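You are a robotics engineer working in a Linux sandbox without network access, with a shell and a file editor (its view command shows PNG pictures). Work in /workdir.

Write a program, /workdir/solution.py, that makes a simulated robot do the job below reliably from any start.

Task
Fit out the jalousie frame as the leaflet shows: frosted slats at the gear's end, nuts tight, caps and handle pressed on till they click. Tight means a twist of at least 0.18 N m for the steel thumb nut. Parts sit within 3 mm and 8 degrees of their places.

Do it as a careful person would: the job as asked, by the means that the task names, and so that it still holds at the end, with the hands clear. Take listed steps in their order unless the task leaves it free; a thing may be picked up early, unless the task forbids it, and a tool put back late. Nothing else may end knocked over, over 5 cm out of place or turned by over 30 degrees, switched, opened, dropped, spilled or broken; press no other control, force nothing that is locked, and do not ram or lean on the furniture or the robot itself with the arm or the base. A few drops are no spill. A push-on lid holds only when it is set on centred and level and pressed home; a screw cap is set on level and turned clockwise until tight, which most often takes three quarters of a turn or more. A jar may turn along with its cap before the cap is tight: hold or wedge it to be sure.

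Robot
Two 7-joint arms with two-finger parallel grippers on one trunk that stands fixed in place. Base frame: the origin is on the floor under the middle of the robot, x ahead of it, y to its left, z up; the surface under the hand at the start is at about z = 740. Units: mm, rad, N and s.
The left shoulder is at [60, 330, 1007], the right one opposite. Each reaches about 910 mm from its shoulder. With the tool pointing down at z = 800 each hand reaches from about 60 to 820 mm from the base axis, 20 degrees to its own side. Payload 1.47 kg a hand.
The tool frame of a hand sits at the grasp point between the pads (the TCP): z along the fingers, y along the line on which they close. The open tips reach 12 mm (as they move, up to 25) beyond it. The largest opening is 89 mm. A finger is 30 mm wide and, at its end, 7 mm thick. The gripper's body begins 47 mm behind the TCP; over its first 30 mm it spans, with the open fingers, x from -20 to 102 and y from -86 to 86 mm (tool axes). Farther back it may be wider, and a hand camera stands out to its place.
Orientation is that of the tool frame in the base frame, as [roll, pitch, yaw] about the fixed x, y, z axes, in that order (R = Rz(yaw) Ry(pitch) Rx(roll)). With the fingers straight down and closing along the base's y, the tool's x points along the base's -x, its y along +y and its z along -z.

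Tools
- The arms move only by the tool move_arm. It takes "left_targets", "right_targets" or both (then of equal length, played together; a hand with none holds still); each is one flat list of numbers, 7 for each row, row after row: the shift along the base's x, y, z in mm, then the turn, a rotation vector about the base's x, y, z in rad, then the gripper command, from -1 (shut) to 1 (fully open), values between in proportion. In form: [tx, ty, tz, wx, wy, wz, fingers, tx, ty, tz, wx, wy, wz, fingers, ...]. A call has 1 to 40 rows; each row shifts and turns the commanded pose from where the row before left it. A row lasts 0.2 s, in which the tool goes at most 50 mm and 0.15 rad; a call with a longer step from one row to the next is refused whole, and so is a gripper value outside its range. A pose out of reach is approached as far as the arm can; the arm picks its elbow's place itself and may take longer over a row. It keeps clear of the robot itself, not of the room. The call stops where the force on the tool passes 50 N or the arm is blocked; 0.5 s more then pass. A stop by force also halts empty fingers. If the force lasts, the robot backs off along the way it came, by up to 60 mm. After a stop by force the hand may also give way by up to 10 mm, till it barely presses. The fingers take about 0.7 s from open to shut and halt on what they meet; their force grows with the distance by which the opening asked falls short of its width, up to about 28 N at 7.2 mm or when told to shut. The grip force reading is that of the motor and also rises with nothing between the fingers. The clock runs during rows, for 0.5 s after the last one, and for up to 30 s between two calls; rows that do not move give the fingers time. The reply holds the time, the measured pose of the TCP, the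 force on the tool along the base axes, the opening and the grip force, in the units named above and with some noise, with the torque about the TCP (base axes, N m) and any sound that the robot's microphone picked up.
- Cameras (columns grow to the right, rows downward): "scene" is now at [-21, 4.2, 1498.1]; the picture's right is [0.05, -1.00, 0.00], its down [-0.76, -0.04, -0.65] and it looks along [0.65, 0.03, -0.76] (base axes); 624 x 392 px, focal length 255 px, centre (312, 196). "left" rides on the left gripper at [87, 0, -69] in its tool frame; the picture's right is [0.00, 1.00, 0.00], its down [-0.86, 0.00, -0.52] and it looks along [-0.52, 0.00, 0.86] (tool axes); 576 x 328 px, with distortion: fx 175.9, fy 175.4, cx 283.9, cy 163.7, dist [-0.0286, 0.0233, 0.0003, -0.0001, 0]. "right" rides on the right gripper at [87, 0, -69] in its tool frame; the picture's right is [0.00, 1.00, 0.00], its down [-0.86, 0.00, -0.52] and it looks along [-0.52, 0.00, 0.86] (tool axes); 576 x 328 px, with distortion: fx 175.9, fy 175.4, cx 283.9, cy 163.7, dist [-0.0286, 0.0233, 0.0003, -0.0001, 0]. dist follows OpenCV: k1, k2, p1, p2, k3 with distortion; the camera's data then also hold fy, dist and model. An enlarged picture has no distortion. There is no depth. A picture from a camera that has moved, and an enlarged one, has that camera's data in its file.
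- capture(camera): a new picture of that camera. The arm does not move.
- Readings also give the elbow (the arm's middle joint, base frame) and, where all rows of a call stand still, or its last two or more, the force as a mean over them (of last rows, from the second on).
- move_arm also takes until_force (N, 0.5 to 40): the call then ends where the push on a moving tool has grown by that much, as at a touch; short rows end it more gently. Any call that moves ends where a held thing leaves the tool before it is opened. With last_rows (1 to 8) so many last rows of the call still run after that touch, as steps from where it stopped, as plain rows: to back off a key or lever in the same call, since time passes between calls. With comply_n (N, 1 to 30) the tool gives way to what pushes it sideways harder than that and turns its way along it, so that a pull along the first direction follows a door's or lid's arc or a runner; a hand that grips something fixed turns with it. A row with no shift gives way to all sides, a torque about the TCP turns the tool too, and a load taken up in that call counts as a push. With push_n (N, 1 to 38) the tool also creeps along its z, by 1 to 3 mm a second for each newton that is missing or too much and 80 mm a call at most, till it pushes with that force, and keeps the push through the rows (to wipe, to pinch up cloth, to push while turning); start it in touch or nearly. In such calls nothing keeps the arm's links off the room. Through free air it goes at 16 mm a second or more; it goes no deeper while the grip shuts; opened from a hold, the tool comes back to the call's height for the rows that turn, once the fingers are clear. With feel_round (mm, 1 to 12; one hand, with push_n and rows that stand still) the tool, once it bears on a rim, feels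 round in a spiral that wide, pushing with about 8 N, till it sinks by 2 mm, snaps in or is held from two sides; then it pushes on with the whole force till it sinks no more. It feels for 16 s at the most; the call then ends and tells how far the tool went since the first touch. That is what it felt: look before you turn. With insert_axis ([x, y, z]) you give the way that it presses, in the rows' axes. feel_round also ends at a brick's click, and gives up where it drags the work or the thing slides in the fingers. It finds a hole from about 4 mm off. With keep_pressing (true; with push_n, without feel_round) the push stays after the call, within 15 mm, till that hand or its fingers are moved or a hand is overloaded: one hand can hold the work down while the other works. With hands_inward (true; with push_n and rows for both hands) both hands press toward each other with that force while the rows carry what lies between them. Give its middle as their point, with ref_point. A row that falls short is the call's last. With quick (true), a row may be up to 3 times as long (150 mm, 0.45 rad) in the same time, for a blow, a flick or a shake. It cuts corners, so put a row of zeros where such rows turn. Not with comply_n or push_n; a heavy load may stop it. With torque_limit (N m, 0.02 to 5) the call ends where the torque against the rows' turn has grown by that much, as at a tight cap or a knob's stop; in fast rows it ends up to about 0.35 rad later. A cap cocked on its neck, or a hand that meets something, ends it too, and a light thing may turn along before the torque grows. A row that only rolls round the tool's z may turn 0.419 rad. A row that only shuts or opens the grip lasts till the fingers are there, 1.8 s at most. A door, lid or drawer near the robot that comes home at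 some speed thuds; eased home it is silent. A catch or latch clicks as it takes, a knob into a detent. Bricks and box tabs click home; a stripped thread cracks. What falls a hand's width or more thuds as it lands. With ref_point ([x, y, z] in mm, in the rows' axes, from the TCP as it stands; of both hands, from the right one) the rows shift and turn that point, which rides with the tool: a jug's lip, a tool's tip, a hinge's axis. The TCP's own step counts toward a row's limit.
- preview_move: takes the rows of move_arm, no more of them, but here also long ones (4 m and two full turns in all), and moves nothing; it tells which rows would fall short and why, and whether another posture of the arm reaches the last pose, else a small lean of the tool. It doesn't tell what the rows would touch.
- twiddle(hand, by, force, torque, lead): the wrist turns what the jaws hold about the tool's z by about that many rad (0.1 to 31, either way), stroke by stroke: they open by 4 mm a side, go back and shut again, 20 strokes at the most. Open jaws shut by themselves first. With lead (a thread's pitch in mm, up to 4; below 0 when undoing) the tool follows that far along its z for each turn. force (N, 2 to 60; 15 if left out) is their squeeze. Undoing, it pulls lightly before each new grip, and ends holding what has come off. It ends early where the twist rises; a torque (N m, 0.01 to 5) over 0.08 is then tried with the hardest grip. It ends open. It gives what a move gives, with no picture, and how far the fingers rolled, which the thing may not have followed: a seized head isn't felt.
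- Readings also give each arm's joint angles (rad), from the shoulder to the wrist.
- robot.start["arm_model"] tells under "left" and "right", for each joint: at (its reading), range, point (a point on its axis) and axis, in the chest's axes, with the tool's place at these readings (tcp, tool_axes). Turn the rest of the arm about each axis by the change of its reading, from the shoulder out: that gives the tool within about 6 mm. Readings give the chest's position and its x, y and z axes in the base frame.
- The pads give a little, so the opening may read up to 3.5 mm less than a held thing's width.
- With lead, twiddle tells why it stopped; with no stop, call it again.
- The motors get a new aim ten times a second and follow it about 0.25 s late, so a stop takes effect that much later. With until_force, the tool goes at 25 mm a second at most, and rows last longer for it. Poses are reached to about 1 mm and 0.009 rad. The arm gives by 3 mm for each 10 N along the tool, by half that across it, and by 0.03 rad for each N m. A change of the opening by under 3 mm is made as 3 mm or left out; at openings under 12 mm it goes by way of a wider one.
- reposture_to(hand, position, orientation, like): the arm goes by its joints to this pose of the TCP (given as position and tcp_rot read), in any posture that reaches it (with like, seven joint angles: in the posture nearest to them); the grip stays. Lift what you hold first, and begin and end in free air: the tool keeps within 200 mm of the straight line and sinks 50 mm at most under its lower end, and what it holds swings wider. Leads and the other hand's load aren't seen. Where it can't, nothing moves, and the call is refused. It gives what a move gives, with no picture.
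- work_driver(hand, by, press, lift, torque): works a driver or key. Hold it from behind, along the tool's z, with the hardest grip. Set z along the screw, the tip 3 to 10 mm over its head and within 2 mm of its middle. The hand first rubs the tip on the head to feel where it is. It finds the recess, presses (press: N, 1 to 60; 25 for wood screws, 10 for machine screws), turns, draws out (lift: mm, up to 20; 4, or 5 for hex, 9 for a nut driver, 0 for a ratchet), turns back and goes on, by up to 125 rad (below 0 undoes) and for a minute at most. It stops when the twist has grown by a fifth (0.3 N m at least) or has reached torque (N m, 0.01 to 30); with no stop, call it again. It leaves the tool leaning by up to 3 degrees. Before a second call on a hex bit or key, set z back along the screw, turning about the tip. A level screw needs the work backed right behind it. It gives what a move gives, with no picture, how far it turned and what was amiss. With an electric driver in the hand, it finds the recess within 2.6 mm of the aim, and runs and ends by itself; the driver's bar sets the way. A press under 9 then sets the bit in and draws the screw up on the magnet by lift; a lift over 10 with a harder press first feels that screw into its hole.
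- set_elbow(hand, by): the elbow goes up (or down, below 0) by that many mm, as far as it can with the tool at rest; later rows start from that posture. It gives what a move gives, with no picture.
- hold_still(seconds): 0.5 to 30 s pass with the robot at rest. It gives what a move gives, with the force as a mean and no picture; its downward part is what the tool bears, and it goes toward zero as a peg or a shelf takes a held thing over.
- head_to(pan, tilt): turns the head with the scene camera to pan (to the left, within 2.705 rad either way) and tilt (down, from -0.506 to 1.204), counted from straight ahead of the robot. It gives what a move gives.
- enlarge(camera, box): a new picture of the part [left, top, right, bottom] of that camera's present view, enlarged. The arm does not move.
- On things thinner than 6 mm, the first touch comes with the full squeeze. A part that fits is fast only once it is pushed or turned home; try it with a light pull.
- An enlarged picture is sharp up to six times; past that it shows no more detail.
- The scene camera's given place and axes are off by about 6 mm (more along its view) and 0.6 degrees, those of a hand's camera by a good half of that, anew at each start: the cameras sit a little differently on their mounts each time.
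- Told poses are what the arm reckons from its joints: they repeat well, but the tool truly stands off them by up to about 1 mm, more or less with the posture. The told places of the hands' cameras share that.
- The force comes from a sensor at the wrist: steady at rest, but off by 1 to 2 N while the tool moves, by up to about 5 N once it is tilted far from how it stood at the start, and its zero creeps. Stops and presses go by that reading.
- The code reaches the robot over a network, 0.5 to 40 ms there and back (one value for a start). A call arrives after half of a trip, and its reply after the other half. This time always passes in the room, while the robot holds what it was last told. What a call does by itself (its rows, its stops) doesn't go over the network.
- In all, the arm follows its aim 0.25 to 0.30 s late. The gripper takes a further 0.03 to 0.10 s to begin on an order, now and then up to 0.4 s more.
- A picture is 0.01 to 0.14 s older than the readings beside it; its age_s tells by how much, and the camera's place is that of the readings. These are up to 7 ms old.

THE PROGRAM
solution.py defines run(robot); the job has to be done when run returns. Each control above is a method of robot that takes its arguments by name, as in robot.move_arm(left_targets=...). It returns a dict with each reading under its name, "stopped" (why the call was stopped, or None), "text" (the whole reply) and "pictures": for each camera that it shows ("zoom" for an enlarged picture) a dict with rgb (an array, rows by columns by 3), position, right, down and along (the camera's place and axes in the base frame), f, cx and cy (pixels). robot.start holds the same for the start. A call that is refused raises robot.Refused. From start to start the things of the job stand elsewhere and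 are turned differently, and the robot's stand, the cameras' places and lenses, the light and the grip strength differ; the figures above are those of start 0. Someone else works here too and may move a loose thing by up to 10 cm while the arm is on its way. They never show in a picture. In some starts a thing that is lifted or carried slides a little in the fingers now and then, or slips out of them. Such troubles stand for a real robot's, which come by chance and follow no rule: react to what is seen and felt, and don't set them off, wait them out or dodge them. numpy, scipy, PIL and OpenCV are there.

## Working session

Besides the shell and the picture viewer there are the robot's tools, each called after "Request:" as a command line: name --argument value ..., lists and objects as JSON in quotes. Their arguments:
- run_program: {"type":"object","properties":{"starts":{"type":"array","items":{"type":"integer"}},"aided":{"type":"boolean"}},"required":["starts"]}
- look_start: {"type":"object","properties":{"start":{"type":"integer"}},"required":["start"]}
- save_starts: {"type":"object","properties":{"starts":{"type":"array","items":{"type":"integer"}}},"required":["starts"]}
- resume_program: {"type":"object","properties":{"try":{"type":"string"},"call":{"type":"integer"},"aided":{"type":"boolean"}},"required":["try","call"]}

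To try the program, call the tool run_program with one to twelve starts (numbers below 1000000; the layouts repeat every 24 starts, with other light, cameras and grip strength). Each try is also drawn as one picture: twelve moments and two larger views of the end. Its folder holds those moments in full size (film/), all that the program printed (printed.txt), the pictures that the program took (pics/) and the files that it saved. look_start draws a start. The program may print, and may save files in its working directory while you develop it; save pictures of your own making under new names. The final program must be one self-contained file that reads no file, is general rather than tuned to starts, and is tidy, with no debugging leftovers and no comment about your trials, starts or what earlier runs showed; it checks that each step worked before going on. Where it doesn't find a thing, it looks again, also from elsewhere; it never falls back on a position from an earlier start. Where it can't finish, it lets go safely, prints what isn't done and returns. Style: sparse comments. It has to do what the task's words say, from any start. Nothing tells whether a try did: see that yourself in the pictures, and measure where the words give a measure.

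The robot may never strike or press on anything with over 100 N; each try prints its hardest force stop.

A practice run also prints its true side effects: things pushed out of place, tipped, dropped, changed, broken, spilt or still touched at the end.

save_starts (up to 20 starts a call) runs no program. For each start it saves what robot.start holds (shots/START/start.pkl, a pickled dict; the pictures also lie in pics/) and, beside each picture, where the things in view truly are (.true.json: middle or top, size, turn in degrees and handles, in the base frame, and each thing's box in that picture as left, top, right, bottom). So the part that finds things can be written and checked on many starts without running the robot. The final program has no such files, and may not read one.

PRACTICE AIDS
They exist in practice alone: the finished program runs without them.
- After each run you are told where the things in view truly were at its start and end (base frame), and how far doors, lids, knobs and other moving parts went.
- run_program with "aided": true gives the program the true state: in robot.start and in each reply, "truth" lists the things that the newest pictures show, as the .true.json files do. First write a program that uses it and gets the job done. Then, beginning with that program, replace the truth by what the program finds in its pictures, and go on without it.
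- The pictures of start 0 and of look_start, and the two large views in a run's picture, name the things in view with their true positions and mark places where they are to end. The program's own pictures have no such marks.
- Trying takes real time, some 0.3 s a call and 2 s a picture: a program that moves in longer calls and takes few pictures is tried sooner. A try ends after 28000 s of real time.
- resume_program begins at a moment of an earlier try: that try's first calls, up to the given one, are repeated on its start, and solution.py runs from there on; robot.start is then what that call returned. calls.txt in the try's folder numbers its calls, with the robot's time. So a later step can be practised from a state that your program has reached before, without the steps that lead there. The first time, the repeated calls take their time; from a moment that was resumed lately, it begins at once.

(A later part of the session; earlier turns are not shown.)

View /workdir/pics/m.png

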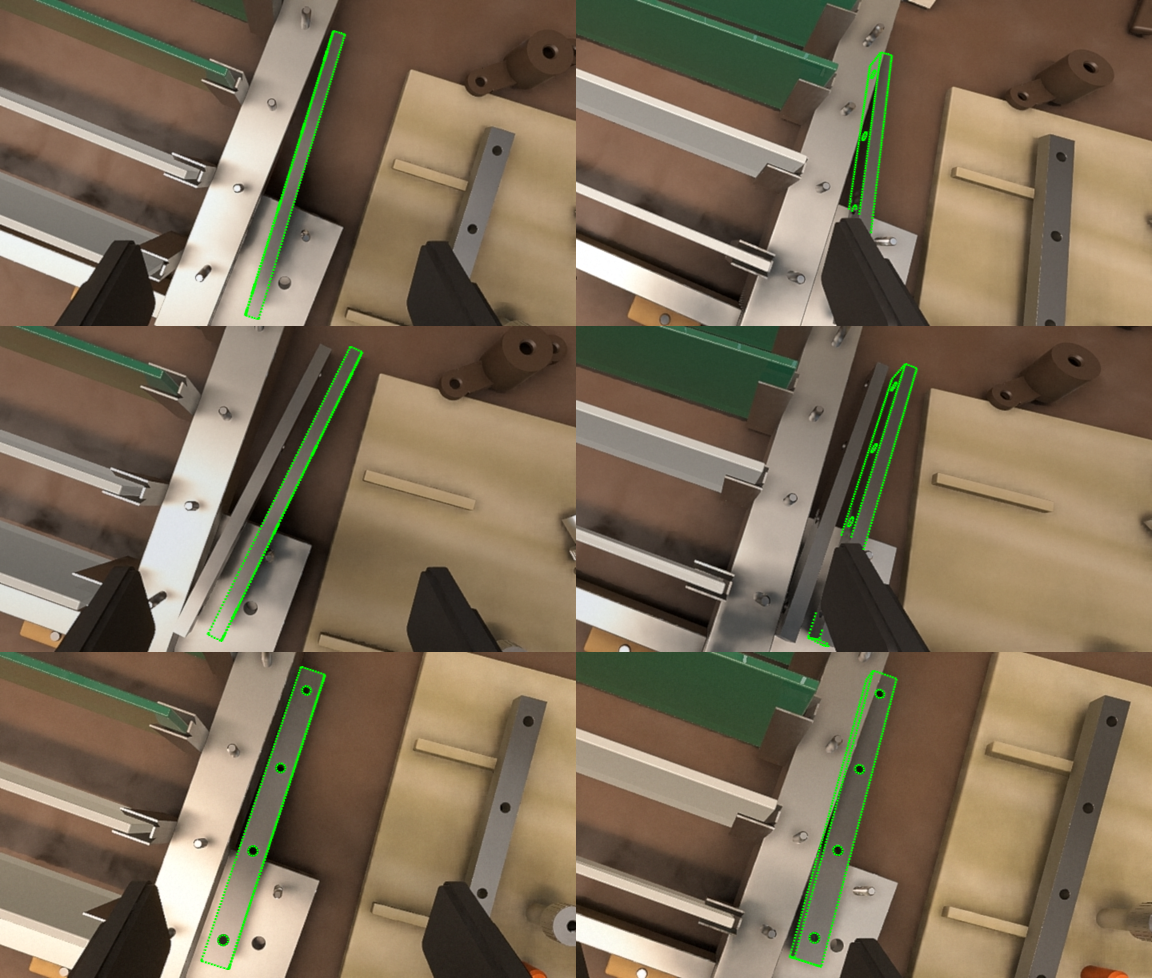

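```bash
cd /workdir; wc -l src/*.py; cat build.sh; cat src/p1_geom.py
```

```text
  340 src/p1_geom.py
  422 src/p2_vision.py
  207 src/p3_arm.py
  224 src/p4_plan.py
  300 src/p5_scene.py
  372 src/p6_job.py
 1865 total
#!/bin/bash
cd /workdir; cat src/p[1-9]*.py "$@" > solution.py; python3 -m py_compile solution.py && wc -l solution.py
"""Fits out the jalousie frame in the leaflet's order.

Things are found by matching edge models to pictures. Grasps are chosen by
reach and clearance, and every joint is checked by depth, force or sound.
"""
import contextlib
import functools
import itertools

import cv2
import numpy as np
from scipy.spatial.transform import Rotation

DEG = np.pi / 180
EX, EY, EZ = np.eye(3)
TABLE = 740.0


class Trouble(Exception):
    """A step did not work."""


# Geometry. Poses are 4 x 4 matrices.

def norm(v):
    return np.linalg.norm(v, axis=-1)


def unit(v):
    return v / np.maximum(norm(v), 1e-12)[..., None]


def turn(w):
    a = np.sqrt(w[0] ** 2 + w[1] ** 2 + w[2] ** 2)
    if a < 1e-12:
        return np.eye(3)
    x, y, z = w[0] / a, w[1] / a, w[2] / a
    K = np.array([[0, -z, y], [z, 0, -x], [-y, x, 0]])
    return np.eye(3) + np.sin(a) * K + (1 - np.cos(a)) * K @ K


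def rotvec(R):
    return Rotation.from_matrix(R).as_rotvec()


def angle(a, b):
    return np.arccos(np.clip(unit(a) @ unit(b), -1, 1))


def swing(a, b):
    """The shortest rotation that takes direction a to b."""
    return turn(unit(np.cross(a, b)) * angle(a, b))


def around(axis, count):
    """Unit vectors all round an axis."""
    a = np.linspace(0, 2 * np.pi, count, endpoint=False)
    return np.c_[np.cos(a), np.sin(a), 0 * a] @ swing(EZ, axis + 1e-6 * EX).T


def pose(t=(0, 0, 0), R=np.eye(3)):
    X = np.eye(4)
    X[:3, :3], X[:3, 3] = R, t
    return X


def inverse(X):
    return pose(-X[:3, 3] @ X[:3, :3], X[:3, :3].T)


def moved(X, shift):
    return pose(X[:3, 3] + shift, X[:3, :3])


def into(X, P):
    return (P - X[:3, 3]) @ X[:3, :3]


def out_of(X, P):
    return P @ X[:3, :3].T + X[:3, 3]


def pointing(yaw, lean=0.0):
    """Fingers down, the camera's side toward yaw, the fingertips leaning that way."""
    return turn(yaw * EZ) @ turn(-lean * EY) @ np.diag([1.0, -1, -1])


class Shape:
    """Boxes and upright rods: their edges for matching, their bulk for hiding and clearance."""

    def __init__(self, step):
        self.step = step
        self.P, self.T = np.zeros((0, 3)), np.zeros((0, 3))
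        self.boxes, self.rods, self.pillows = [], [], []
        self.skin = None

    def add(self, P, T):
        self.P, self.T = np.vstack([self.P, P]), np.vstack([self.T, np.broadcast_to(T, P.shape)])

    def spread(self, a, b):
        n = int(norm(b - a) / self.step + 0.7)
        return a + np.outer((np.arange(n) + 0.5) / max(n, 1), b - a)

    def line(self, a, b):
        a, b = np.array(a, float), np.array(b, float)
        self.add(self.spread(a, b), unit(b - a))

    def ring(self, x, y, z, r):
        a = np.linspace(0, 2 * np.pi, max(12, int(2 * np.pi * r / self.step)), endpoint=False)
        c, s = np.cos(a), np.sin(a)
        self.add(np.c_[x + r * c, y + r * s, z + 0 * a], np.c_[-s, c, 0 * a])

    def box(self, a, b, edges='all'):
        lo, hi = np.minimum(a, b).astype(float), np.maximum(a, b).astype(float)
        self.boxes.append((lo, hi))
        for k, u, v in itertools.product(range(3), (lo, hi), (lo, hi)):
            a = lo.copy()
            a[k - 1], a[k - 2] = u[k - 1], v[k - 2]
            b = np.where(np.arange(3) == k, hi, a)
            if {'all': True, 'upper': b[2] == hi[2], 'top': a[2] == hi[2], 'none': False}[edges]:
                self.line(a, b)

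    def rod(self, x, y, z0, z1, r, rims=(0, 1)):
        self.rods.append((x, y, z0, z1, r))
        for k in rims:
            self.ring(x, y, (z0, z1)[k], r)

    def pillow(self, lo, hi, r):
        lo, hi = np.array(lo, float), np.array(hi, float)
        self.pillows.append((lo + r, hi - r, r))
        self.boxes.append((lo + 0.3 * r, hi - 0.3 * r))

    def outline(self, eye):
        """Points and tangents of the edges seen from eye."""
        P, T = [self.P], [self.T]
        for x, y, z0, z1, r in self.rods:
            e = eye[:2] - (x, y)
            c = r / max(norm(e), r)
            e = unit(e)
            for side in (-1, 1):
                q = (x, y) + r * (c * e + side * np.sqrt(1 - c * c) * np.array([-e[1], e[0]]))
                P.append(self.spread(np.r_[q, z0], np.r_[q, z1]))
                T.append(np.broadcast_to(EZ, P[-1].shape))
        for (lo, hi, r), axis, side in itertools.product(self.pillows, np.eye(3), (-1, 1)):
            n = side * unit(np.cross(axis, eye - (lo + hi) / 2))
            corner = np.where(n > 0, hi, lo)
            P.append(self.spread(np.where(axis, lo, corner), np.where(axis, hi, corner)) + r * n)
            T.append(np.broadcast_to(axis, P[-1].shape))
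        for lo, hi, r in self.pillows:
            n = around(eye - (lo + hi) / 2, int(2 * np.pi * r / self.step))
            P.append(np.where(n > 0, hi, lo) + r * n)
            T.append(unit(np.cross(n, eye - P[-1])))
        P, T = np.vstack(P), np.vstack(T)
        seen = ~self.hides(P, eye)
        return P[seen], T[seen]

    def hides(self, P, eye, skin=0.12):
        d = eye - P
        d = np.where(np.abs(d) < 1e-9, 1e-9, d)
        hidden = np.zeros(len(P), bool)
        for lo, hi in self.boxes:
            a, b = (lo + skin - P) / d, (hi - skin - P) / d
            hidden |= np.maximum(np.minimum(a, b).max(1), 0) < np.minimum(np.maximum(a, b).min(1), 1)
        A = d[:, 0] ** 2 + d[:, 1] ** 2
        for x, y, z0, z1, r in self.rods:
            u, v = P[:, 0] - x, P[:, 1] - y
            B = u * d[:, 0] + v * d[:, 1]
            w = np.sqrt(np.maximum(B * B - A * (u * u + v * v - (r - skin) ** 2), 0))
            a, b = (z0 + skin - P[:, 2]) / d[:, 2], (z1 - skin - P[:, 2]) / d[:, 2]
            enter = np.maximum(np.maximum((-B - w) / A, np.minimum(a, b)), 0)
            hidden |= enter < np.minimum(np.minimum((w - B) / A, np.maximum(a, b)), 1)
        return hidden

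    def distance(self, P):
        d = np.full(len(P), 1e4)
        for lo, hi in self.boxes:
            q = np.maximum(lo - P, P - hi)
            d = np.minimum(d, norm(np.maximum(q, 0)) + np.minimum(q.max(1), 0))
        for x, y, z0, z1, r in self.rods:
            q = np.c_[np.hypot(P[:, 0] - x, P[:, 1] - y) - r, np.maximum(z0 - P[:, 2], P[:, 2] - z1)]
            d = np.minimum(d, norm(np.maximum(q, 0)) + np.minimum(q.max(1), 0))
        return d

    def bounds(self):
        return self.cloud().min(0), self.cloud().max(0)

    def cloud(self):
        """Points on the surface."""
        if self.skin is None:
            ticks = lambda a, b: np.linspace(a, b, int((b - a) / max(4, (b - a) / 32)) + 2)
            points = []
            for lo, hi in self.boxes:
                G = np.stack(np.meshgrid(*map(ticks, lo, hi)), -1).reshape(-1, 3)
                points.append(G[((G == lo) | (G == hi)).any(1)])
            for x, y, z0, z1, r in self.rods:
                a, z = np.meshgrid(np.linspace(0, 2 * np.pi, 8 + 4 * int(r / 3), endpoint=False), ticks(z0, z1))
                points.append(np.c_[x + r * np.cos(a.ravel()), y + r * np.sin(a.ravel()), z.ravel()])
            self.skin = np.vstack(points)
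        return self.skin


# Models. Fixtures have their origin on the table, parts in their middle.

ROWS, SLOTS = (-90, -30, 30, 90), (-75, -25, 25, 75)
PIN_Y, JAMB_TOP, PLATE_TOP = 145, 40, 20
GEAR, STUD_X = np.array([-85.0, -200, 0]), 40


def frame_shape(step, pins):
    s = Shape(step)
    s.box([-139.8, -159.7, 0], [-30.2, -225, PLATE_TOP], 'upper')
    for side in (-1, 1):
        s.box([-139.8, side * 125, 0], [139.8, side * 159.7, JAMB_TOP], 'upper')
        s.box([side * 122.2, -125, 0], [side * 139.8, 125, 29.2], 'top')
        for end in (-1, 1):
            s.box([end * 139.8, side * 55.4, 0], [end * 157.7, side * 104.6, 17], 'top')
        for x in ROWS:
            s.box([x - 7, side * 104, 0], [x + 7, side * 125, 72], 'none')
    if pins:
        s.step = 1.0
        s.ring(*GEAR[:2], PLATE_TOP, 4.5)
        tips = [(x, y, JAMB_TOP, 61.7 if abs(x) > 60 else 53) for x in ROWS for y in (-PIN_Y, PIN_Y)]
        for x, y, foot, top in tips + [(GEAR[0] + d, GEAR[1], PLATE_TOP, 40) for d in (-STUD_X, STUD_X)]:
            s.rod(x, y, foot, top - 1, 2.8, rims=())
            s.ring(x, y, top, 1.8)
    return s


def board_shape(step, whole=True):
    s = Shape(step)
    if whole:
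        s.box([-134.8, -99.8, 0], [134.8, 99.8, 8.7], 'top')
    else:
        for u, v in itertools.product((-1, 1), (-1, 1)):
            s.box([u * 128, v * 93, 0], [u * 138, v * 103, 9], 'none')
    for x in (-60, 60):
        s.box([x - 3.6, 12, 9], [x + 3.6, 90, 16], 'none')
    s.rod(105, -75, 9, 22, 9.9)
    for x, y in ((-35, -75), (-35, -25), (39, -75)):
        s.rod(x, y, 9, 21, 2.5, rims=())
    return s


def rack_shape(step, filled=()):
    s = Shape(step)
    s.box([-100, -100, 0], [100, 100, 12], 'top')
    for x, u, v in itertools.product(SLOTS, (-1, 1), (-1, 1)):
        s.box([x + 3.7 * u, 72.4 * v, 12], [x + 16 * u, 97 * v, 42], 'top')
    for x in filled:
        s.box([x - 2.5, -119.8, 12], [x + 2.5, 119.8, 87])
    return s


def leaflet_shape(step):
    s = Shape(step)
    s.box([0, -220, 0], [3, 220, 300], 'none')
    for a, b in (((-210, 0), (-210, 300)), ((210, 0), (210, 300)), ((-210, 0), (210, 0)), ((-210, 300), (210, 300))):
        s.line((0, *a), (0, *b))
    return s


def bar_marks(step):
    """A bar's holes and ends, which tell it from other straight edges."""
    s = Shape(step)
    s.box([-106, -9, -4.5], [106, 9, 4.5], 'none')
    for x, z in itertools.product(ROWS, (-4.5, 4.5)):
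        s.ring(x, 0, z, 3.2)
    for x, side in itertools.product((-106, 106), (-1, 1)):
        s.line([x, -9, 4.5 * side], [x, 9, 4.5 * side])
        s.line([x, 9 * side, -4.5], [x, 9 * side, 4.5])
    return s


def part_shape(kind, step):
    s = Shape(step)
    if kind == 'slat':
        s.box([-2.5, -119.8, -37.5], [2.5, 119.8, 37.5])
    elif kind == 'bar':
        s.box([-106, -9, -4.5], [106, 9, 4.5])
        for x, z in itertools.product(ROWS, (-4.5, 4.5)):
            s.ring(x, 0, z, 3.2)
    elif kind == 'cap':
        s.rod(0, 0, -9, 7, 7.5)
        s.rod(0, 0, 7, 9, 5.5, rims=(1,))
        s.ring(0, 0, -9, 3.8)
    elif kind == 'spindle':
        s.rod(0, 0, -26.8, -15, 3.9)
        s.rod(0, 0, -15, 6, 8.9)
        s.rod(0, 0, 6, 26.6, 3.9)
        s.rod(0, 0, -28, 28, 2.8)
    elif kind == 'housing':
        s.rod(0, 0, -13.5, 13.5, 17)
        s.ring(0, 0, 13.5, 5.3)
        s.box([-34, -10, -13.5], [34, 10, -8.3], 'none')
        for side in (-1, 1):
            s.rod(side * STUD_X, 0, -13.5, -8.3, 10.5)
            s.ring(side * STUD_X, 0, -8.3, 4.4)
            for z in (-13.5, -8.3):
                s.line([-34, side * 10, z], [34, side * 10, z])
    elif kind == 'nut':
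        s.rod(0, 0, -16, 5, 7.5)
        s.rod(0, 0, 5, 16, 12.6)
        for z in (-16, 16):
            s.ring(0, 0, z, 3.5)
    elif kind == 'handle':
        s.rod(0, 0, -16, 6.2, 7.9)
        s.rod(0, 0, 6.2, 7.8, 6.3, rims=(1,))
        s.ring(0, 0, -16, 4.5)
        s.pillow([-23.9, -4.1, 1.8], [23.9, 4.1, 16], 3)
    return s


def tip_reach(width):
    """How far the fingertips stand beyond the TCP at this opening."""
    return np.sqrt(55 ** 2 - (width / 2 - 9) ** 2) - 29.9


@functools.lru_cache(None)
def hand_shape(width):
    s, h, tip = Shape(10), width / 2, tip_reach(width)
    for side in (-1, 1):
        s.box([-15.5, side * h, tip - 40], [15.5, side * (h + 7), tip], 'none')
        s.box([-8.5, side * h, tip - 40], [8.5, side * (h + 13.5), tip - 9], 'none')
        s.box([-14, side * h, tip - 56], [14, side * (h + 22), tip - 39], 'none')
        s.box([-14, side * h, tip - 90], [14, side * min(h + 50, 86), tip - 54], 'none')
    s.box([-27, -52, -80], [30, 52, -47], 'none')
    s.box([-57, -17, -122], [-30, 17, -79], 'none')
    s.box([-39, -52, -200], [39, 52, -80], 'none')
    s.box([30, -16, -128], [112, 16, -76], 'none')
    s.box([80, -16, -80], [103, 16, -65], 'none')
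    return s


COUNTS = {'slat': 4, 'bar': 2, 'cap': 4, 'spindle': 1, 'housing': 1, 'nut': 2, 'handle': 1}
LONG, ROUND = ('slat', 'bar'), ('cap', 'spindle', 'nut')
FINE = {kind: part_shape(kind, 2.0 if kind in LONG else 0.8) for kind in COUNTS}
LENGTHWISE, BAR_MARKS = {'slat': EY, 'bar': EX}, bar_marks(1.2)
FRAME, BARE_FRAME = frame_shape(3, True), frame_shape(4, False)
BOARD, BOARD_TRIM = board_shape(3), board_shape(3, whole=False)
RACK, LEAFLET = rack_shape(3), leaflet_shape(5)
```

```bash
cd /workdir; cat src/p2_vision.py
```

```text
# Vision

class Lens:
    """What is learnt about a camera: its mounting error and the colour that it gives to grey steel."""

    def __init__(self):
        self.error, self.grey = np.zeros(6), np.ones(3)

    def balance(self, photos, frame):
        jambs = np.array([[x, y, JAMB_TOP] for x in range(-130, 131, 10) for y in (-153, -135, 135, 153)])
        self.grey = self.grey * np.median(colours(out_of(frame, jambs), photos), 0)


class Photo:
    """An enlarged picture. Blockers are (shape, pose) of things in the way."""

    def __init__(self, picture, lens, blockers=()):
        self.rgb, self.f, self.lens, self.blockers = picture['rgb'], picture['f'], lens, list(blockers)
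        self.centre = np.array([picture['cx'], picture['cy']]) - 0.5
        self.size = np.array(self.rgb.shape[1::-1])
        axes = Rotation.from_matrix(np.c_[picture['right'], picture['down'], picture['along']])
        self.told = pose(picture['position'], axes.as_matrix())
        image = cv2.GaussianBlur(tone(self.rgb), (0, 0), 1.0)
        self.slopes = np.dstack([cv2.Sobel(image, -1, 1, 0, scale=1 / 8), cv2.Sobel(image, -1, 0, 1, scale=1 / 8)])
        self.grain = max(0.25, float(np.percentile(np.sqrt((self.slopes[::3, ::3] ** 2).mean(2)), 35)))

    @property
    def camera(self):
        return self.told @ pose(self.lens.error[:3], turn(self.lens.error[3:]))

    def project(self, P):
        q = into(self.camera, P)
        return self.centre + self.f * q[..., :2] / np.maximum(q[..., 2:], 1)

    def shows(self, P, blockers=()):
        uv = self.project(P)
        seen = ((uv > 4) & (uv < self.size - 5)).all(1)
        for shape, X in self.blockers + list(blockers):
            seen[seen] = ~shape.hides(into(X, P[seen]), into(X, self.camera[:3, 3]), skin=-0.5)
        return seen

    def edges(self, uv, n, reach):
        """Offset and strength of the likeliest edge along each normal."""
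        steps = np.arange(-int(reach) - 2, int(reach) + 3)
        t = np.c_[n[:, 1], -n[:, 0]]
        slopes = 0
        for along in (-2, 0, 2):
            at = ((uv + along * t)[:, None] + steps[:, None] * n[:, None]).astype(np.float32)
            slopes = slopes + cv2.remap(self.slopes, at, None, cv2.INTER_LINEAR) / 3
        square = lambda d: ((slopes[..., :3] * d[:, None, :1] + slopes[..., 3:] * d[:, None, 1:]) ** 2).mean(2)
        g = np.sqrt(square(n))
        mid, floor = g[:, 1:-1], 1.5 * self.grain
        upright = (g * g / (g * g + square(t) + 1e-6))[:, 1:-1]
        strength = (mid >= g[:, :-2]) & (mid > g[:, 2:]) & (mid > floor)
        strength = strength * mid / (mid + 2 * floor) * upright ** 3
        j = (strength * np.exp(-(steps[1:-1] / reach) ** 2)).argmax(1)
        i = np.arange(len(j))
        a, b, c = g[i, j], g[i, j + 1], g[i, j + 2]
        return steps[j + 1] + np.clip(0.5 * (a - c) / np.minimum(a - 2 * b + c, -1e-6), -0.5, 0.5), strength[i, j]

    def match(self, shape, X, reach, blockers=()):
        """For the model's visible edge points: place, pixels per mm of shift, offset, strength, pixel size."""
        C = self.camera
        P, T = shape.outline(into(X, C[:3, 3]))
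        P, T = out_of(X, P), T @ X[:3, :3].T
        seen = self.shows(P, blockers) & (norm(np.cross(T, unit(P - C[:3, 3]))) > 0.3)
        P, T = P[seen], T[seen]
        if len(P) < 8:
            return None
        uv, q = self.project(P), into(C, P)
        t = unit(self.project(P + 0.01 * T) - uv)
        n = np.c_[-t[:, 1], t[:, 0]]
        pull = np.c_[n, -(n * q[:, :2]).sum(1) / q[:, 2]] * self.f / q[:, 2:] @ C[:3, :3].T
        pixel = np.median(q[:, 2]) / self.f
        return (P, pull, *self.edges(uv, n, max(reach / pixel, 2)), pixel)


def tone(rgb):
    return np.sqrt(rgb.astype(np.float32) + 8) * 24


def colours(P, photos, blockers=()):
    found = [np.ones(3)]
    for photo in photos:
        u, v = np.round(photo.project(P[photo.shows(P, blockers)])).astype(int).T
        found.append((photo.rgb[v, u] + 2.0) / photo.lens.grey)
    return np.vstack(found)


def agreement(shape, X, photos, blockers=(), all_round=False):
    """How much of the model's outline lies on edges of the pictures, from 0 to 1.

    With all_round, edges of every direction have to agree.
    """
    total, count, worst = 0.0, 10, []
    for photo in photos:
        found = photo.match(shape, X, 0.6, blockers)
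        if found:
            _, pull, offset, strength, pixel = found
            hits = strength * np.exp(-0.5 * (offset / max(1.0, 0.45 / pixel)) ** 2)
            total, count = total + hits.sum(), count + len(hits)
            bins = np.cos(np.arctan2(*(pull @ photo.camera[:3, :2]).T)[:, None] - np.arange(8) * np.pi / 8) ** 4
            worst.append((hits @ bins / (bins.sum(0) + 2)).min())
    return min(total / count, 1.3 * np.mean(worst)) if all_round and worst else total / count


def refine(shape, X, photos, shift, twist, reaches, blockers=(), lens=None, axes=np.eye(3)):
    """Fits a pose to the pictures' edges, and with lens the camera's mounting too.

    shift and twist say how far X may be off along and about the axes, reaches how far to look.
    """
    X0, size = X, 12 + 3 * len(photos)
    spread = np.r_[np.ones(3) * shift, np.ones(3) * twist, [3.5] * 3, [0.007] * 3, [0.3] * (size - 12)]
    basis = np.eye(size)
    basis[:3, :3] = basis[3:6, 3:6] = axes
    prior = basis @ np.diag(spread ** -2.0) @ basis.T
    for reach in reaches:
        drift = np.zeros(size)
        drift[:6] = np.r_[X[:3, 3] - X0[:3, 3], rotvec(X[:3, :3] @ X0[:3, :3].T)]
        if lens is not None:
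            drift[6:12] = lens.error
        H, g = prior.copy(), -prior @ drift
        for i, photo in enumerate(photos):
            found = photo.match(shape, X, reach, blockers)
            if not found:
                continue
            P, pull, offset, strength, pixel = found
            J, C = np.zeros((len(P), size)), photo.camera
            J[:, :6] = np.c_[pull, np.cross(P - X[:3, 3], pull)]
            if lens is not None:
                J[:, 6:12] = -np.c_[pull @ C[:3, :3], np.cross(P - C[:3, 3], pull) @ C[:3, :3]]
            if len(photos) > 1:
                J[:, 12 + 3 * i:15 + 3 * i] = -pull
            weight = 0.15 * strength / (1 + (offset / max(0.4 * reach / pixel, 0.8)) ** 2)
            H += J.T @ (J * weight[:, None])
            g += J.T @ (weight * offset)
        step = np.linalg.solve(H, g)
        X = pose(X[:3, 3] + step[:3], turn(step[3:6]) @ X[:3, :3])
        if lens is not None:
            lens.error += step[6:12]
    return X


class Sheet:
    """The edge directions of some pictures from one viewpoint, laid out on a level plane."""

    def __init__(self, photos, middle, half, cell, margin, blockers=()):
        self.eye, self.middle, self.cell = photos[0].camera[:3, 3], np.array(middle, float), cell
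        self.margin = int(margin / cell)
        nx, ny = (np.ones(2) * half / cell).astype(int) + self.margin
        self.corner = self.middle[:2] - cell * np.array([nx - self.margin, ny - self.margin])
        P = self.middle + cell * np.stack(np.mgrid[-nx:nx + 1, -ny:ny + 1, 0:1], -1)[:, :, 0]
        self.field = np.zeros(P.shape[:2] + (2,), np.float32)
        for photo in photos:
            seen = photo.shows(P[::2, ::2].reshape(-1, 3), blockers).reshape(nx + 1, ny + 1)
            seen = cv2.erode(cv2.resize(seen.astype(np.uint8), P.shape[1::-1]), np.ones((5, 5))) > 0
            if not seen.any():
                continue
            pixels = photo.f * cell / norm(self.eye - self.middle)
            image = cv2.GaussianBlur(tone(photo.rgb), (0, 0), max(0.4 * pixels, 0.3))
            image = cv2.remap(image, photo.project(P).astype(np.float32), None, cv2.INTER_LINEAR,
                              borderMode=cv2.BORDER_REPLICATE)
            image = cv2.GaussianBlur(image, (0, 0), 0.6) - cv2.GaussianBlur(image, (0, 0), 3)
            a, b = cv2.Sobel(image, -1, 0, 1, scale=1 / 8), cv2.Sobel(image, -1, 1, 0, scale=1 / 8)
            m = (a * a + b * b).mean(2)
            ridge = m > 0.6 * cv2.dilate(m, np.ones((3, 3)))
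            knee = 1.0 + 8 * np.percentile(m[seen], 35)
            self.field[seen] = (np.dstack([(a * a - b * b).mean(2), (2 * a * b).mean(2)])
                                * (ridge / (m + knee))[..., None])[seen]
        self.field = cv2.GaussianBlur(self.field, (0, 0), 1.0) * 1.5

    def trace(self, shape, X):
        """Where a shape's edges fall on the plane, and which way they run there."""
        flat = lambda P: (self.eye + (P - self.eye) * (self.middle[2] - self.eye[2]) / (P[:, 2:] - self.eye[2]))[:, :2]
        P, T = shape.outline(into(X, self.eye))
        q = flat(out_of(X, P))
        return q, (flat(out_of(X, P + 0.01 * T)) - q) * 100

    def erase(self, solids):
        """Rubs out the edges of things that are known."""
        for shape, X in solids:
            for i, j in np.round((self.trace(shape, X)[0] - self.corner) / self.cell).astype(int) + self.margin:
                cv2.circle(self.field, (int(j), int(i)), 1, (0, 0), -1)

    def scores(self, shape, R, z):
        """The match of a shape, turned by R and with its origin at height z, at every place."""
        (q, d), m = self.trace(shape, pose(np.r_[self.middle[:2], z], R)), self.margin
        stencil = np.zeros((2 * m + 1, 2 * m + 1, 2), np.float32)
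        ij = np.clip(np.round((q - self.middle[:2]) / self.cell).astype(int) + m, 0, 2 * m)
        votes = np.c_[d[:, 1] ** 2 - d[:, 0] ** 2, -2 * d[:, 0] * d[:, 1]] / (norm(d)[:, None] + 1e-6)
        np.add.at(stencil, (ij[:, 0], ij[:, 1]), votes / norm(d).sum())
        return cv2.matchTemplate(self.field, stencil, cv2.TM_CCORR)

    def search(self, shape, attitudes, peaks=1, apart=15):
        """(score, pose) for the best places of each attitude (R, z), best first."""
        found = []
        for R, z in attitudes:
            scores = self.scores(shape, R, z)
            for _ in range(peaks):
                i, j = np.unravel_index(scores.argmax(), scores.shape)
                found.append((float(scores[i, j]), pose(np.r_[self.corner + self.cell * np.array([i, j]), z], R)))
                cv2.circle(scores, (int(j), int(i)), int(apart / self.cell), -1.0, -1)
        return best_first(found)

    def clutter(self):
        """(strength, place) where edges of several directions meet, strongest first."""
        blur = lambda image: cv2.GaussianBlur(image, (0, 0), 7 / self.cell)
        field = self.field * (norm(self.field) > 0.3)[..., None]
        busy, found = blur(norm(field)) - norm(blur(field)), []
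        while busy.max() > 0.06:
            i, j = np.unravel_index(busy.argmax(), busy.shape)
            place = self.corner + self.cell * (np.array([i, j]) - self.margin)
            found.append((float(busy[i, j]), np.r_[place, self.middle[2]]))
            cv2.circle(busy, (int(j), int(i)), int(22 / self.cell), 0.0, -1)
        return found


# The tilts at which parts come to rest, and how far they have rolled then.
RESTING = {'cap': [(0, 0), (90, 0), (180, 0)], 'spindle': [(0, 0), (81, 0), (90, 0), (102, 0)],
           'nut': [(0, 0), (76, 0), (180, 0)], 'handle': [(0, 0), (92, 10), (92, -10), (112, 0)],
           'housing': [(0, 0)], 'bar': [(0, 0)], 'slat': [(0, 0)]}
PROPPED = {'nut': [(62, 0), (90, 0)]}


def lowest(kind, X):
    return (FINE[kind].cloud() @ X[2, :3]).min() + X[2, 3]


def laid(kind, place, R, floor):
    return pose(np.r_[place[:2], floor - lowest(kind, pose(R=R))], R)


def tilted(tilt, roll=0):
    return turn(tilt * DEG * EX) @ turn(roll * DEG * EZ)


@functools.lru_cache(None)
def attitudes(kind, floor):
    """The ways a part may rest on a level surface, as (R, z)."""
    found = []
    for tilt, roll in RESTING[kind] + PROPPED.get(kind, []):
        R = tilted(tilt, roll)
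        span = 360 if tilt % 180 else 1 if kind in ROUND else 180
        step = 2 if kind in LONG else {'housing': 6, 'cap': 20}.get(kind, 12)
        found += [(turn(yaw * DEG * EZ) @ R, floor - lowest(kind, pose(R=R))) for yaw in range(0, span, step)]
    return found


def settled(kind, X, floors):
    """The resting poses that are nearly X."""
    up, found = X[2, :3], []
    for (tilt, roll), floor in itertools.product(RESTING[kind], floors):
        ups = [tilted(tilt, roll + 180)[2], tilted(tilt, roll)[2]]
        if kind in ROUND:
            ups = [np.r_[unit(up[:2]) * np.sin(tilt * DEG), np.cos(tilt * DEG)]]
        true_up = min(ups, key=lambda u: angle(u, up))
        Y = laid(kind, X[:3, 3], X[:3, :3] @ swing(true_up, up), floor)
        if angle(true_up, up) < (22 if tilt % 180 else 6) * DEG and abs(Y[2, 3] - X[2, 3]) < (7 if tilt % 180 else 3):
            found += [moved(Y, d * unit(np.cross(Y[:3, 2], EZ))) for d in ((0, -2, 2) if tilt % 180 else (0,))]
    return found


def hues(kind, rgb):
    """Which of the colours a kind of part may have."""
    g, b = (rgb[:, 1:] / rgb[:, :1]).T
    brown = (g < 0.89) & (b > 0.5)
    return {'cap': (b < 0.5) & (g - b < 0.36) & (g < 0.7), 'spindle': (b < 0.5) & (g - b > 0.33), 'housing': brown,
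            'handle': brown, 'bar': b > 0.85, 'nut': b > 0.8, 'slat': b > 0}[kind]


def merit(kind, X, photos, blockers=()):
    """How well a part at X agrees with the pictures in outline and colour."""
    share = hues(kind, colours(out_of(X, 0.8 * FINE[kind].cloud()), photos, blockers)).mean()
    score = agreement(FINE[kind], X, photos, blockers, kind not in LONG)
    # Bright metal mirrors the table, which hides its colour and some of its edges.
    score *= min(1.35 if kind == 'spindle' else 1, (0.5 if kind == 'nut' else 0.1) + 1.8 * share)
    return score * min(1, 0.1 + 2 * agreement(BAR_MARKS, X, photos, blockers)) ** 2 if kind == 'bar' else score


def novelty(X, photos):
    """The share of the colours at a small part that don't occur round it, in light or shade."""
    ring = around(photos[0].camera[:3, 3] - X[:3, 3], 60)
    inner, outer = (np.log(colours(X[:3, 3] + np.vstack([r * ring for r in radii]), photos))
                    for radii in ((3, 6, 9), (28, 34)))
    change = inner[:, None] - outer[1:]
    light = change.mean(2)
    return (((np.ptp(change, axis=2) < 0.12) & (light > -0.8) & (light < 0.15)).sum(1) < 3).mean()


def frosted(X, photos, blockers):
    rgb = colours(out_of(X, FINE['slat'].cloud() * [1, 0.6, 0.5] + 12 * EZ), photos, blockers)
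    return bool(np.median(rgb[:, 1] / rgb[:, 2]) < 1.1)


def squarest(photos, place):
    """The one picture, in a list, that has this place nearest to its middle."""
    return [min(photos, key=lambda photo: np.abs(photo.project(place) / photo.size - 0.5).max())]


def best_first(found):
    return sorted(found, key=lambda f: -f[0])


def distinct(found, count, apart, twist=9.0):
    """The best (score, pose) pairs that differ in place or in the direction of their axes."""
    kept = []
    for score, X in best_first(found):
        if all(norm(X[:3, 3] - Y[:3, 3]) > apart or angle(X[:3, 2], Y[:3, 2]) > twist for _, Y in kept):
            kept.append((score, X))
            if len(kept) == count:
                break
    return kept


def along_ray(X, eye, z):
    """X moved along the line of sight to height z."""
    return moved(X, (eye - X[:3, 3]) * (z - X[2, 3]) / (eye[2] - X[2, 3]))


def rivals(kind, X):
    """X and the poses that are easily mistaken for it."""
    if kind == 'slat':
        return [X @ pose([x, y, 0]) for x in (0, -4, 4) for y in (0, -6, 6, -12, 12)]
    if kind == 'bar':
        return [X @ pose([x, 0, 0]) for x in (0, -4, 4, -8, 8, -12, 12)]
    if kind == 'handle':
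        tipped = [X @ pose(9 * EZ, turn(a * DEG * EX)) @ pose(-9 * EZ) for a in (0, -10, 10, -19, 19)]
        return tipped + [X @ pose([x, 0, 0]) for x in (-5, -2.5, 2.5, 5)]
    if kind == 'housing':
        return [X]
    level = unit(np.cross(X[:3, 2], EZ) + 1e-6 * EX)
    swapped = pose(X[:3, 3], turn(np.pi * np.cross(level, X[:3, 2])) @ X[:3, :3])
    return [Y @ pose([0, 0, z]) for Y in (X, swapped) for z in ((0, -3, 3, -6, 6, -9, 9) if abs(X[2, 2]) < 0.8 else (0,))]


def jolted(X, photos):
    """Poses round X from which a fit may end in a better place."""
    tips = [turn(a * axis) @ X[:3, :3] for axis in X[:3, :3].T for a in (-0.13, 0.13) if abs(axis[2]) < 0.9]
    return [along_ray(pose(X[:3, 3], R), photo.camera[:3, 3], X[2, 3] + rise)
            for R in tips + [X[:3, :3]] for rise in (-2.5, 2.5) for photo in photos]


def grounded(kind, X, eye, heights):
    """The poses along the line of sight in which a part at X neither floats nor sinks in."""
    footprint = (0.55 if kind == 'slat' else 0.75) * FINE[kind].cloud()
    path = [along_ray(X, eye, X[2, 3] - lowest(kind, X) + TABLE + z) for z in (0, 10, 20, 35, 50)]
    floors, found = np.unique(np.round([heights(out_of(Y, footprint)).max() for Y in path], 1)), []
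    for floor in floors:
        Y = along_ray(X, eye, X[2, 3] - lowest(kind, X) + floor)
        found.append((-abs(heights(out_of(Y, footprint)).max() - floor), Y))
    return [Y for misfit, Y in found if misfit > max(m for m, _ in found) - 1]


def pinpoint(kind, photos, near, heights, blockers=(), within=26):
    """(merit, pose) of a part near the pose that it is believed to have."""
    shape, long, stereo = FINE[kind], kind in LONG, len(photos) > 1
    tried = [near, moved(near, 4 * EZ)] if stereo else rivals(kind, near) if long else []
    for photo in photos if within else ():
        cell = max(1.2 if long else 0.7, 1.2 * norm(photo.camera[:3, 3] - near[:3, 3]) / photo.f)
        sheet = Sheet([photo], near[:3, 3], within, cell, 170 if long else 65)
        floor = np.median(heights(out_of(near, shape.cloud())))
        for _, X in distinct(sheet.search(shape, attitudes(kind, round(floor)), 2), 6, 6, 0.3):
            tried += grounded(kind, X, sheet.eye, heights)

    def best(poses, shift, twist, reaches):
        fits = [refine(shape, X, photos, shift, twist, reaches, blockers) for X in poses]
        return best_first([(merit(kind, X, photos, blockers), X) for X in fits if lowest(kind, X) > TABLE - 3]
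                          + [(0, near)])[0]

    twist = [0.03, 0.03, 0.1] if long else 0.2
    score, X = 0, best(tried, [4, 4, 0.5], twist, (4, 3, 2, 1.5, 1))[1]
    for hop in range(4 if stereo else 1):
        before, tried = score, rivals(kind, X) + (jolted(X, photos) if hop else [])
        score, X = best(tried, [3, 3, 1.5 if stereo else 0.3], twist, (2.5, 2, 1.5, 1, 0.7, 0.7))
        floors = np.unique(heights(out_of(X, shape.cloud())))
        rest = best(settled(kind, X, floors), [1.5, 1.5, 0.01], [1e-4, 1e-4, 0.05], (2, 1.5, 1, 0.7))
        if rest[0] > max(0.6, 0.9 * score) or score < max(before + 0.01, 0.15):
            break
    return rest if rest[0] > (0.9 if len(floors) > 1 else 0.75) * score else (score, X)


def fallen(kind, photos, place, solids, room):
    """(merit, pose) of a long part that has fallen near a place. Room tells a pose's distance from other things."""
    shape, axis, tried = FINE[kind], LENGTHWISE[kind], []
    rolls = (0, 90) if kind == 'bar' else range(0, 180, 30)
    turns = [turn(yaw * DEG * EZ) @ turn(roll * DEG * axis) for yaw in range(0, 180, 2) for roll in rolls]
    for photo in photos:
        seeds = []
        for z in TABLE + np.array([10, 35, 60, 85]):
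            sheet = Sheet([photo], np.r_[place[:2], z], 110, 1.7, 135)
            sheet.erase(solids)
            seeds += [(score, along_ray(X, sheet.eye, TABLE)) for score, X in sheet.search(shape, [(R, z) for R in turns])]
        for (_, X), z, slope in itertools.product(distinct(seeds, 6, 10, 0.4), range(3, 100, 5), range(-20, 21, 4)):
            R = turn(slope * DEG * np.cross(X[:3, :3] @ axis, EZ)) @ X[:3, :3]
            tried.append(along_ray(pose(X[:3, 3], R), sheet.eye, TABLE + z))
    twist = 0.05 + 0.25 * axis
    fit = lambda X, reaches: refine(shape, X, photos, 5, twist, reaches, solids, axes=X[:3, :3])
    rated = lambda poses: [(merit(kind, X, photos, solids), X) for X in poses if -3 < room(X) < 5]
    found = [fit(X, (5, 3.5, 2.5)) for X in tried if -5 < room(X) < 5]
    found = distinct([(agreement(shape, X, photos, solids), X) for X in found], 10, 4, 0.2)
    for slides in (range(-36, 37, 6), (0, -3, 3)):
        tried = [X @ pose(slide * axis) for _, X in found for slide in slides]
        found = distinct(rated(fit(X, (4, 3, 2, 1.5, 1, 1)) for X in tried), 3, 4, 0.2)
    return (found + [(0, None)])[0]


def locate(shape, photos, middle, half, blockers):
    """(agreement, pose) of a fixture that stands somewhere in an area."""
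    counts, found = np.ceil(np.ones(2) * half / 230).astype(int), []
    turns = [(turn(yaw * DEG * EZ), TABLE) for yaw in range(-80, 81, 2)]
    for cell in np.ndindex(*counts):
        centre = np.r_[middle[:2] + half * ((2 * np.array(cell) + 1) / counts - 1), TABLE + 0.7 * shape.bounds()[1][2]]
        sheet = Sheet(photos, centre, half / counts, 2.5, 200, blockers)
        found += sheet.search(shape, turns, 2, 20)
    fit = lambda X: refine(shape, X, photos, [12, 12, 0.1], [1e-3, 1e-3, 0.05], (9, 7, 5, 4, 3, 2), blockers)
    best = lambda poses: best_first([(agreement(shape, X, photos, blockers), X) for X in map(fit, poses)])[0]
    X = best(X for _, X in distinct(found, 5, 15))[1]
    for shifts in (np.outer([0, -50, 50], EX), np.outer([0, -10, 10, -21, 21], EY), np.outer([0, -5, 5], EX)):
        score, X = best([X @ pose(shift) for shift in shifts])
    return score, X
```

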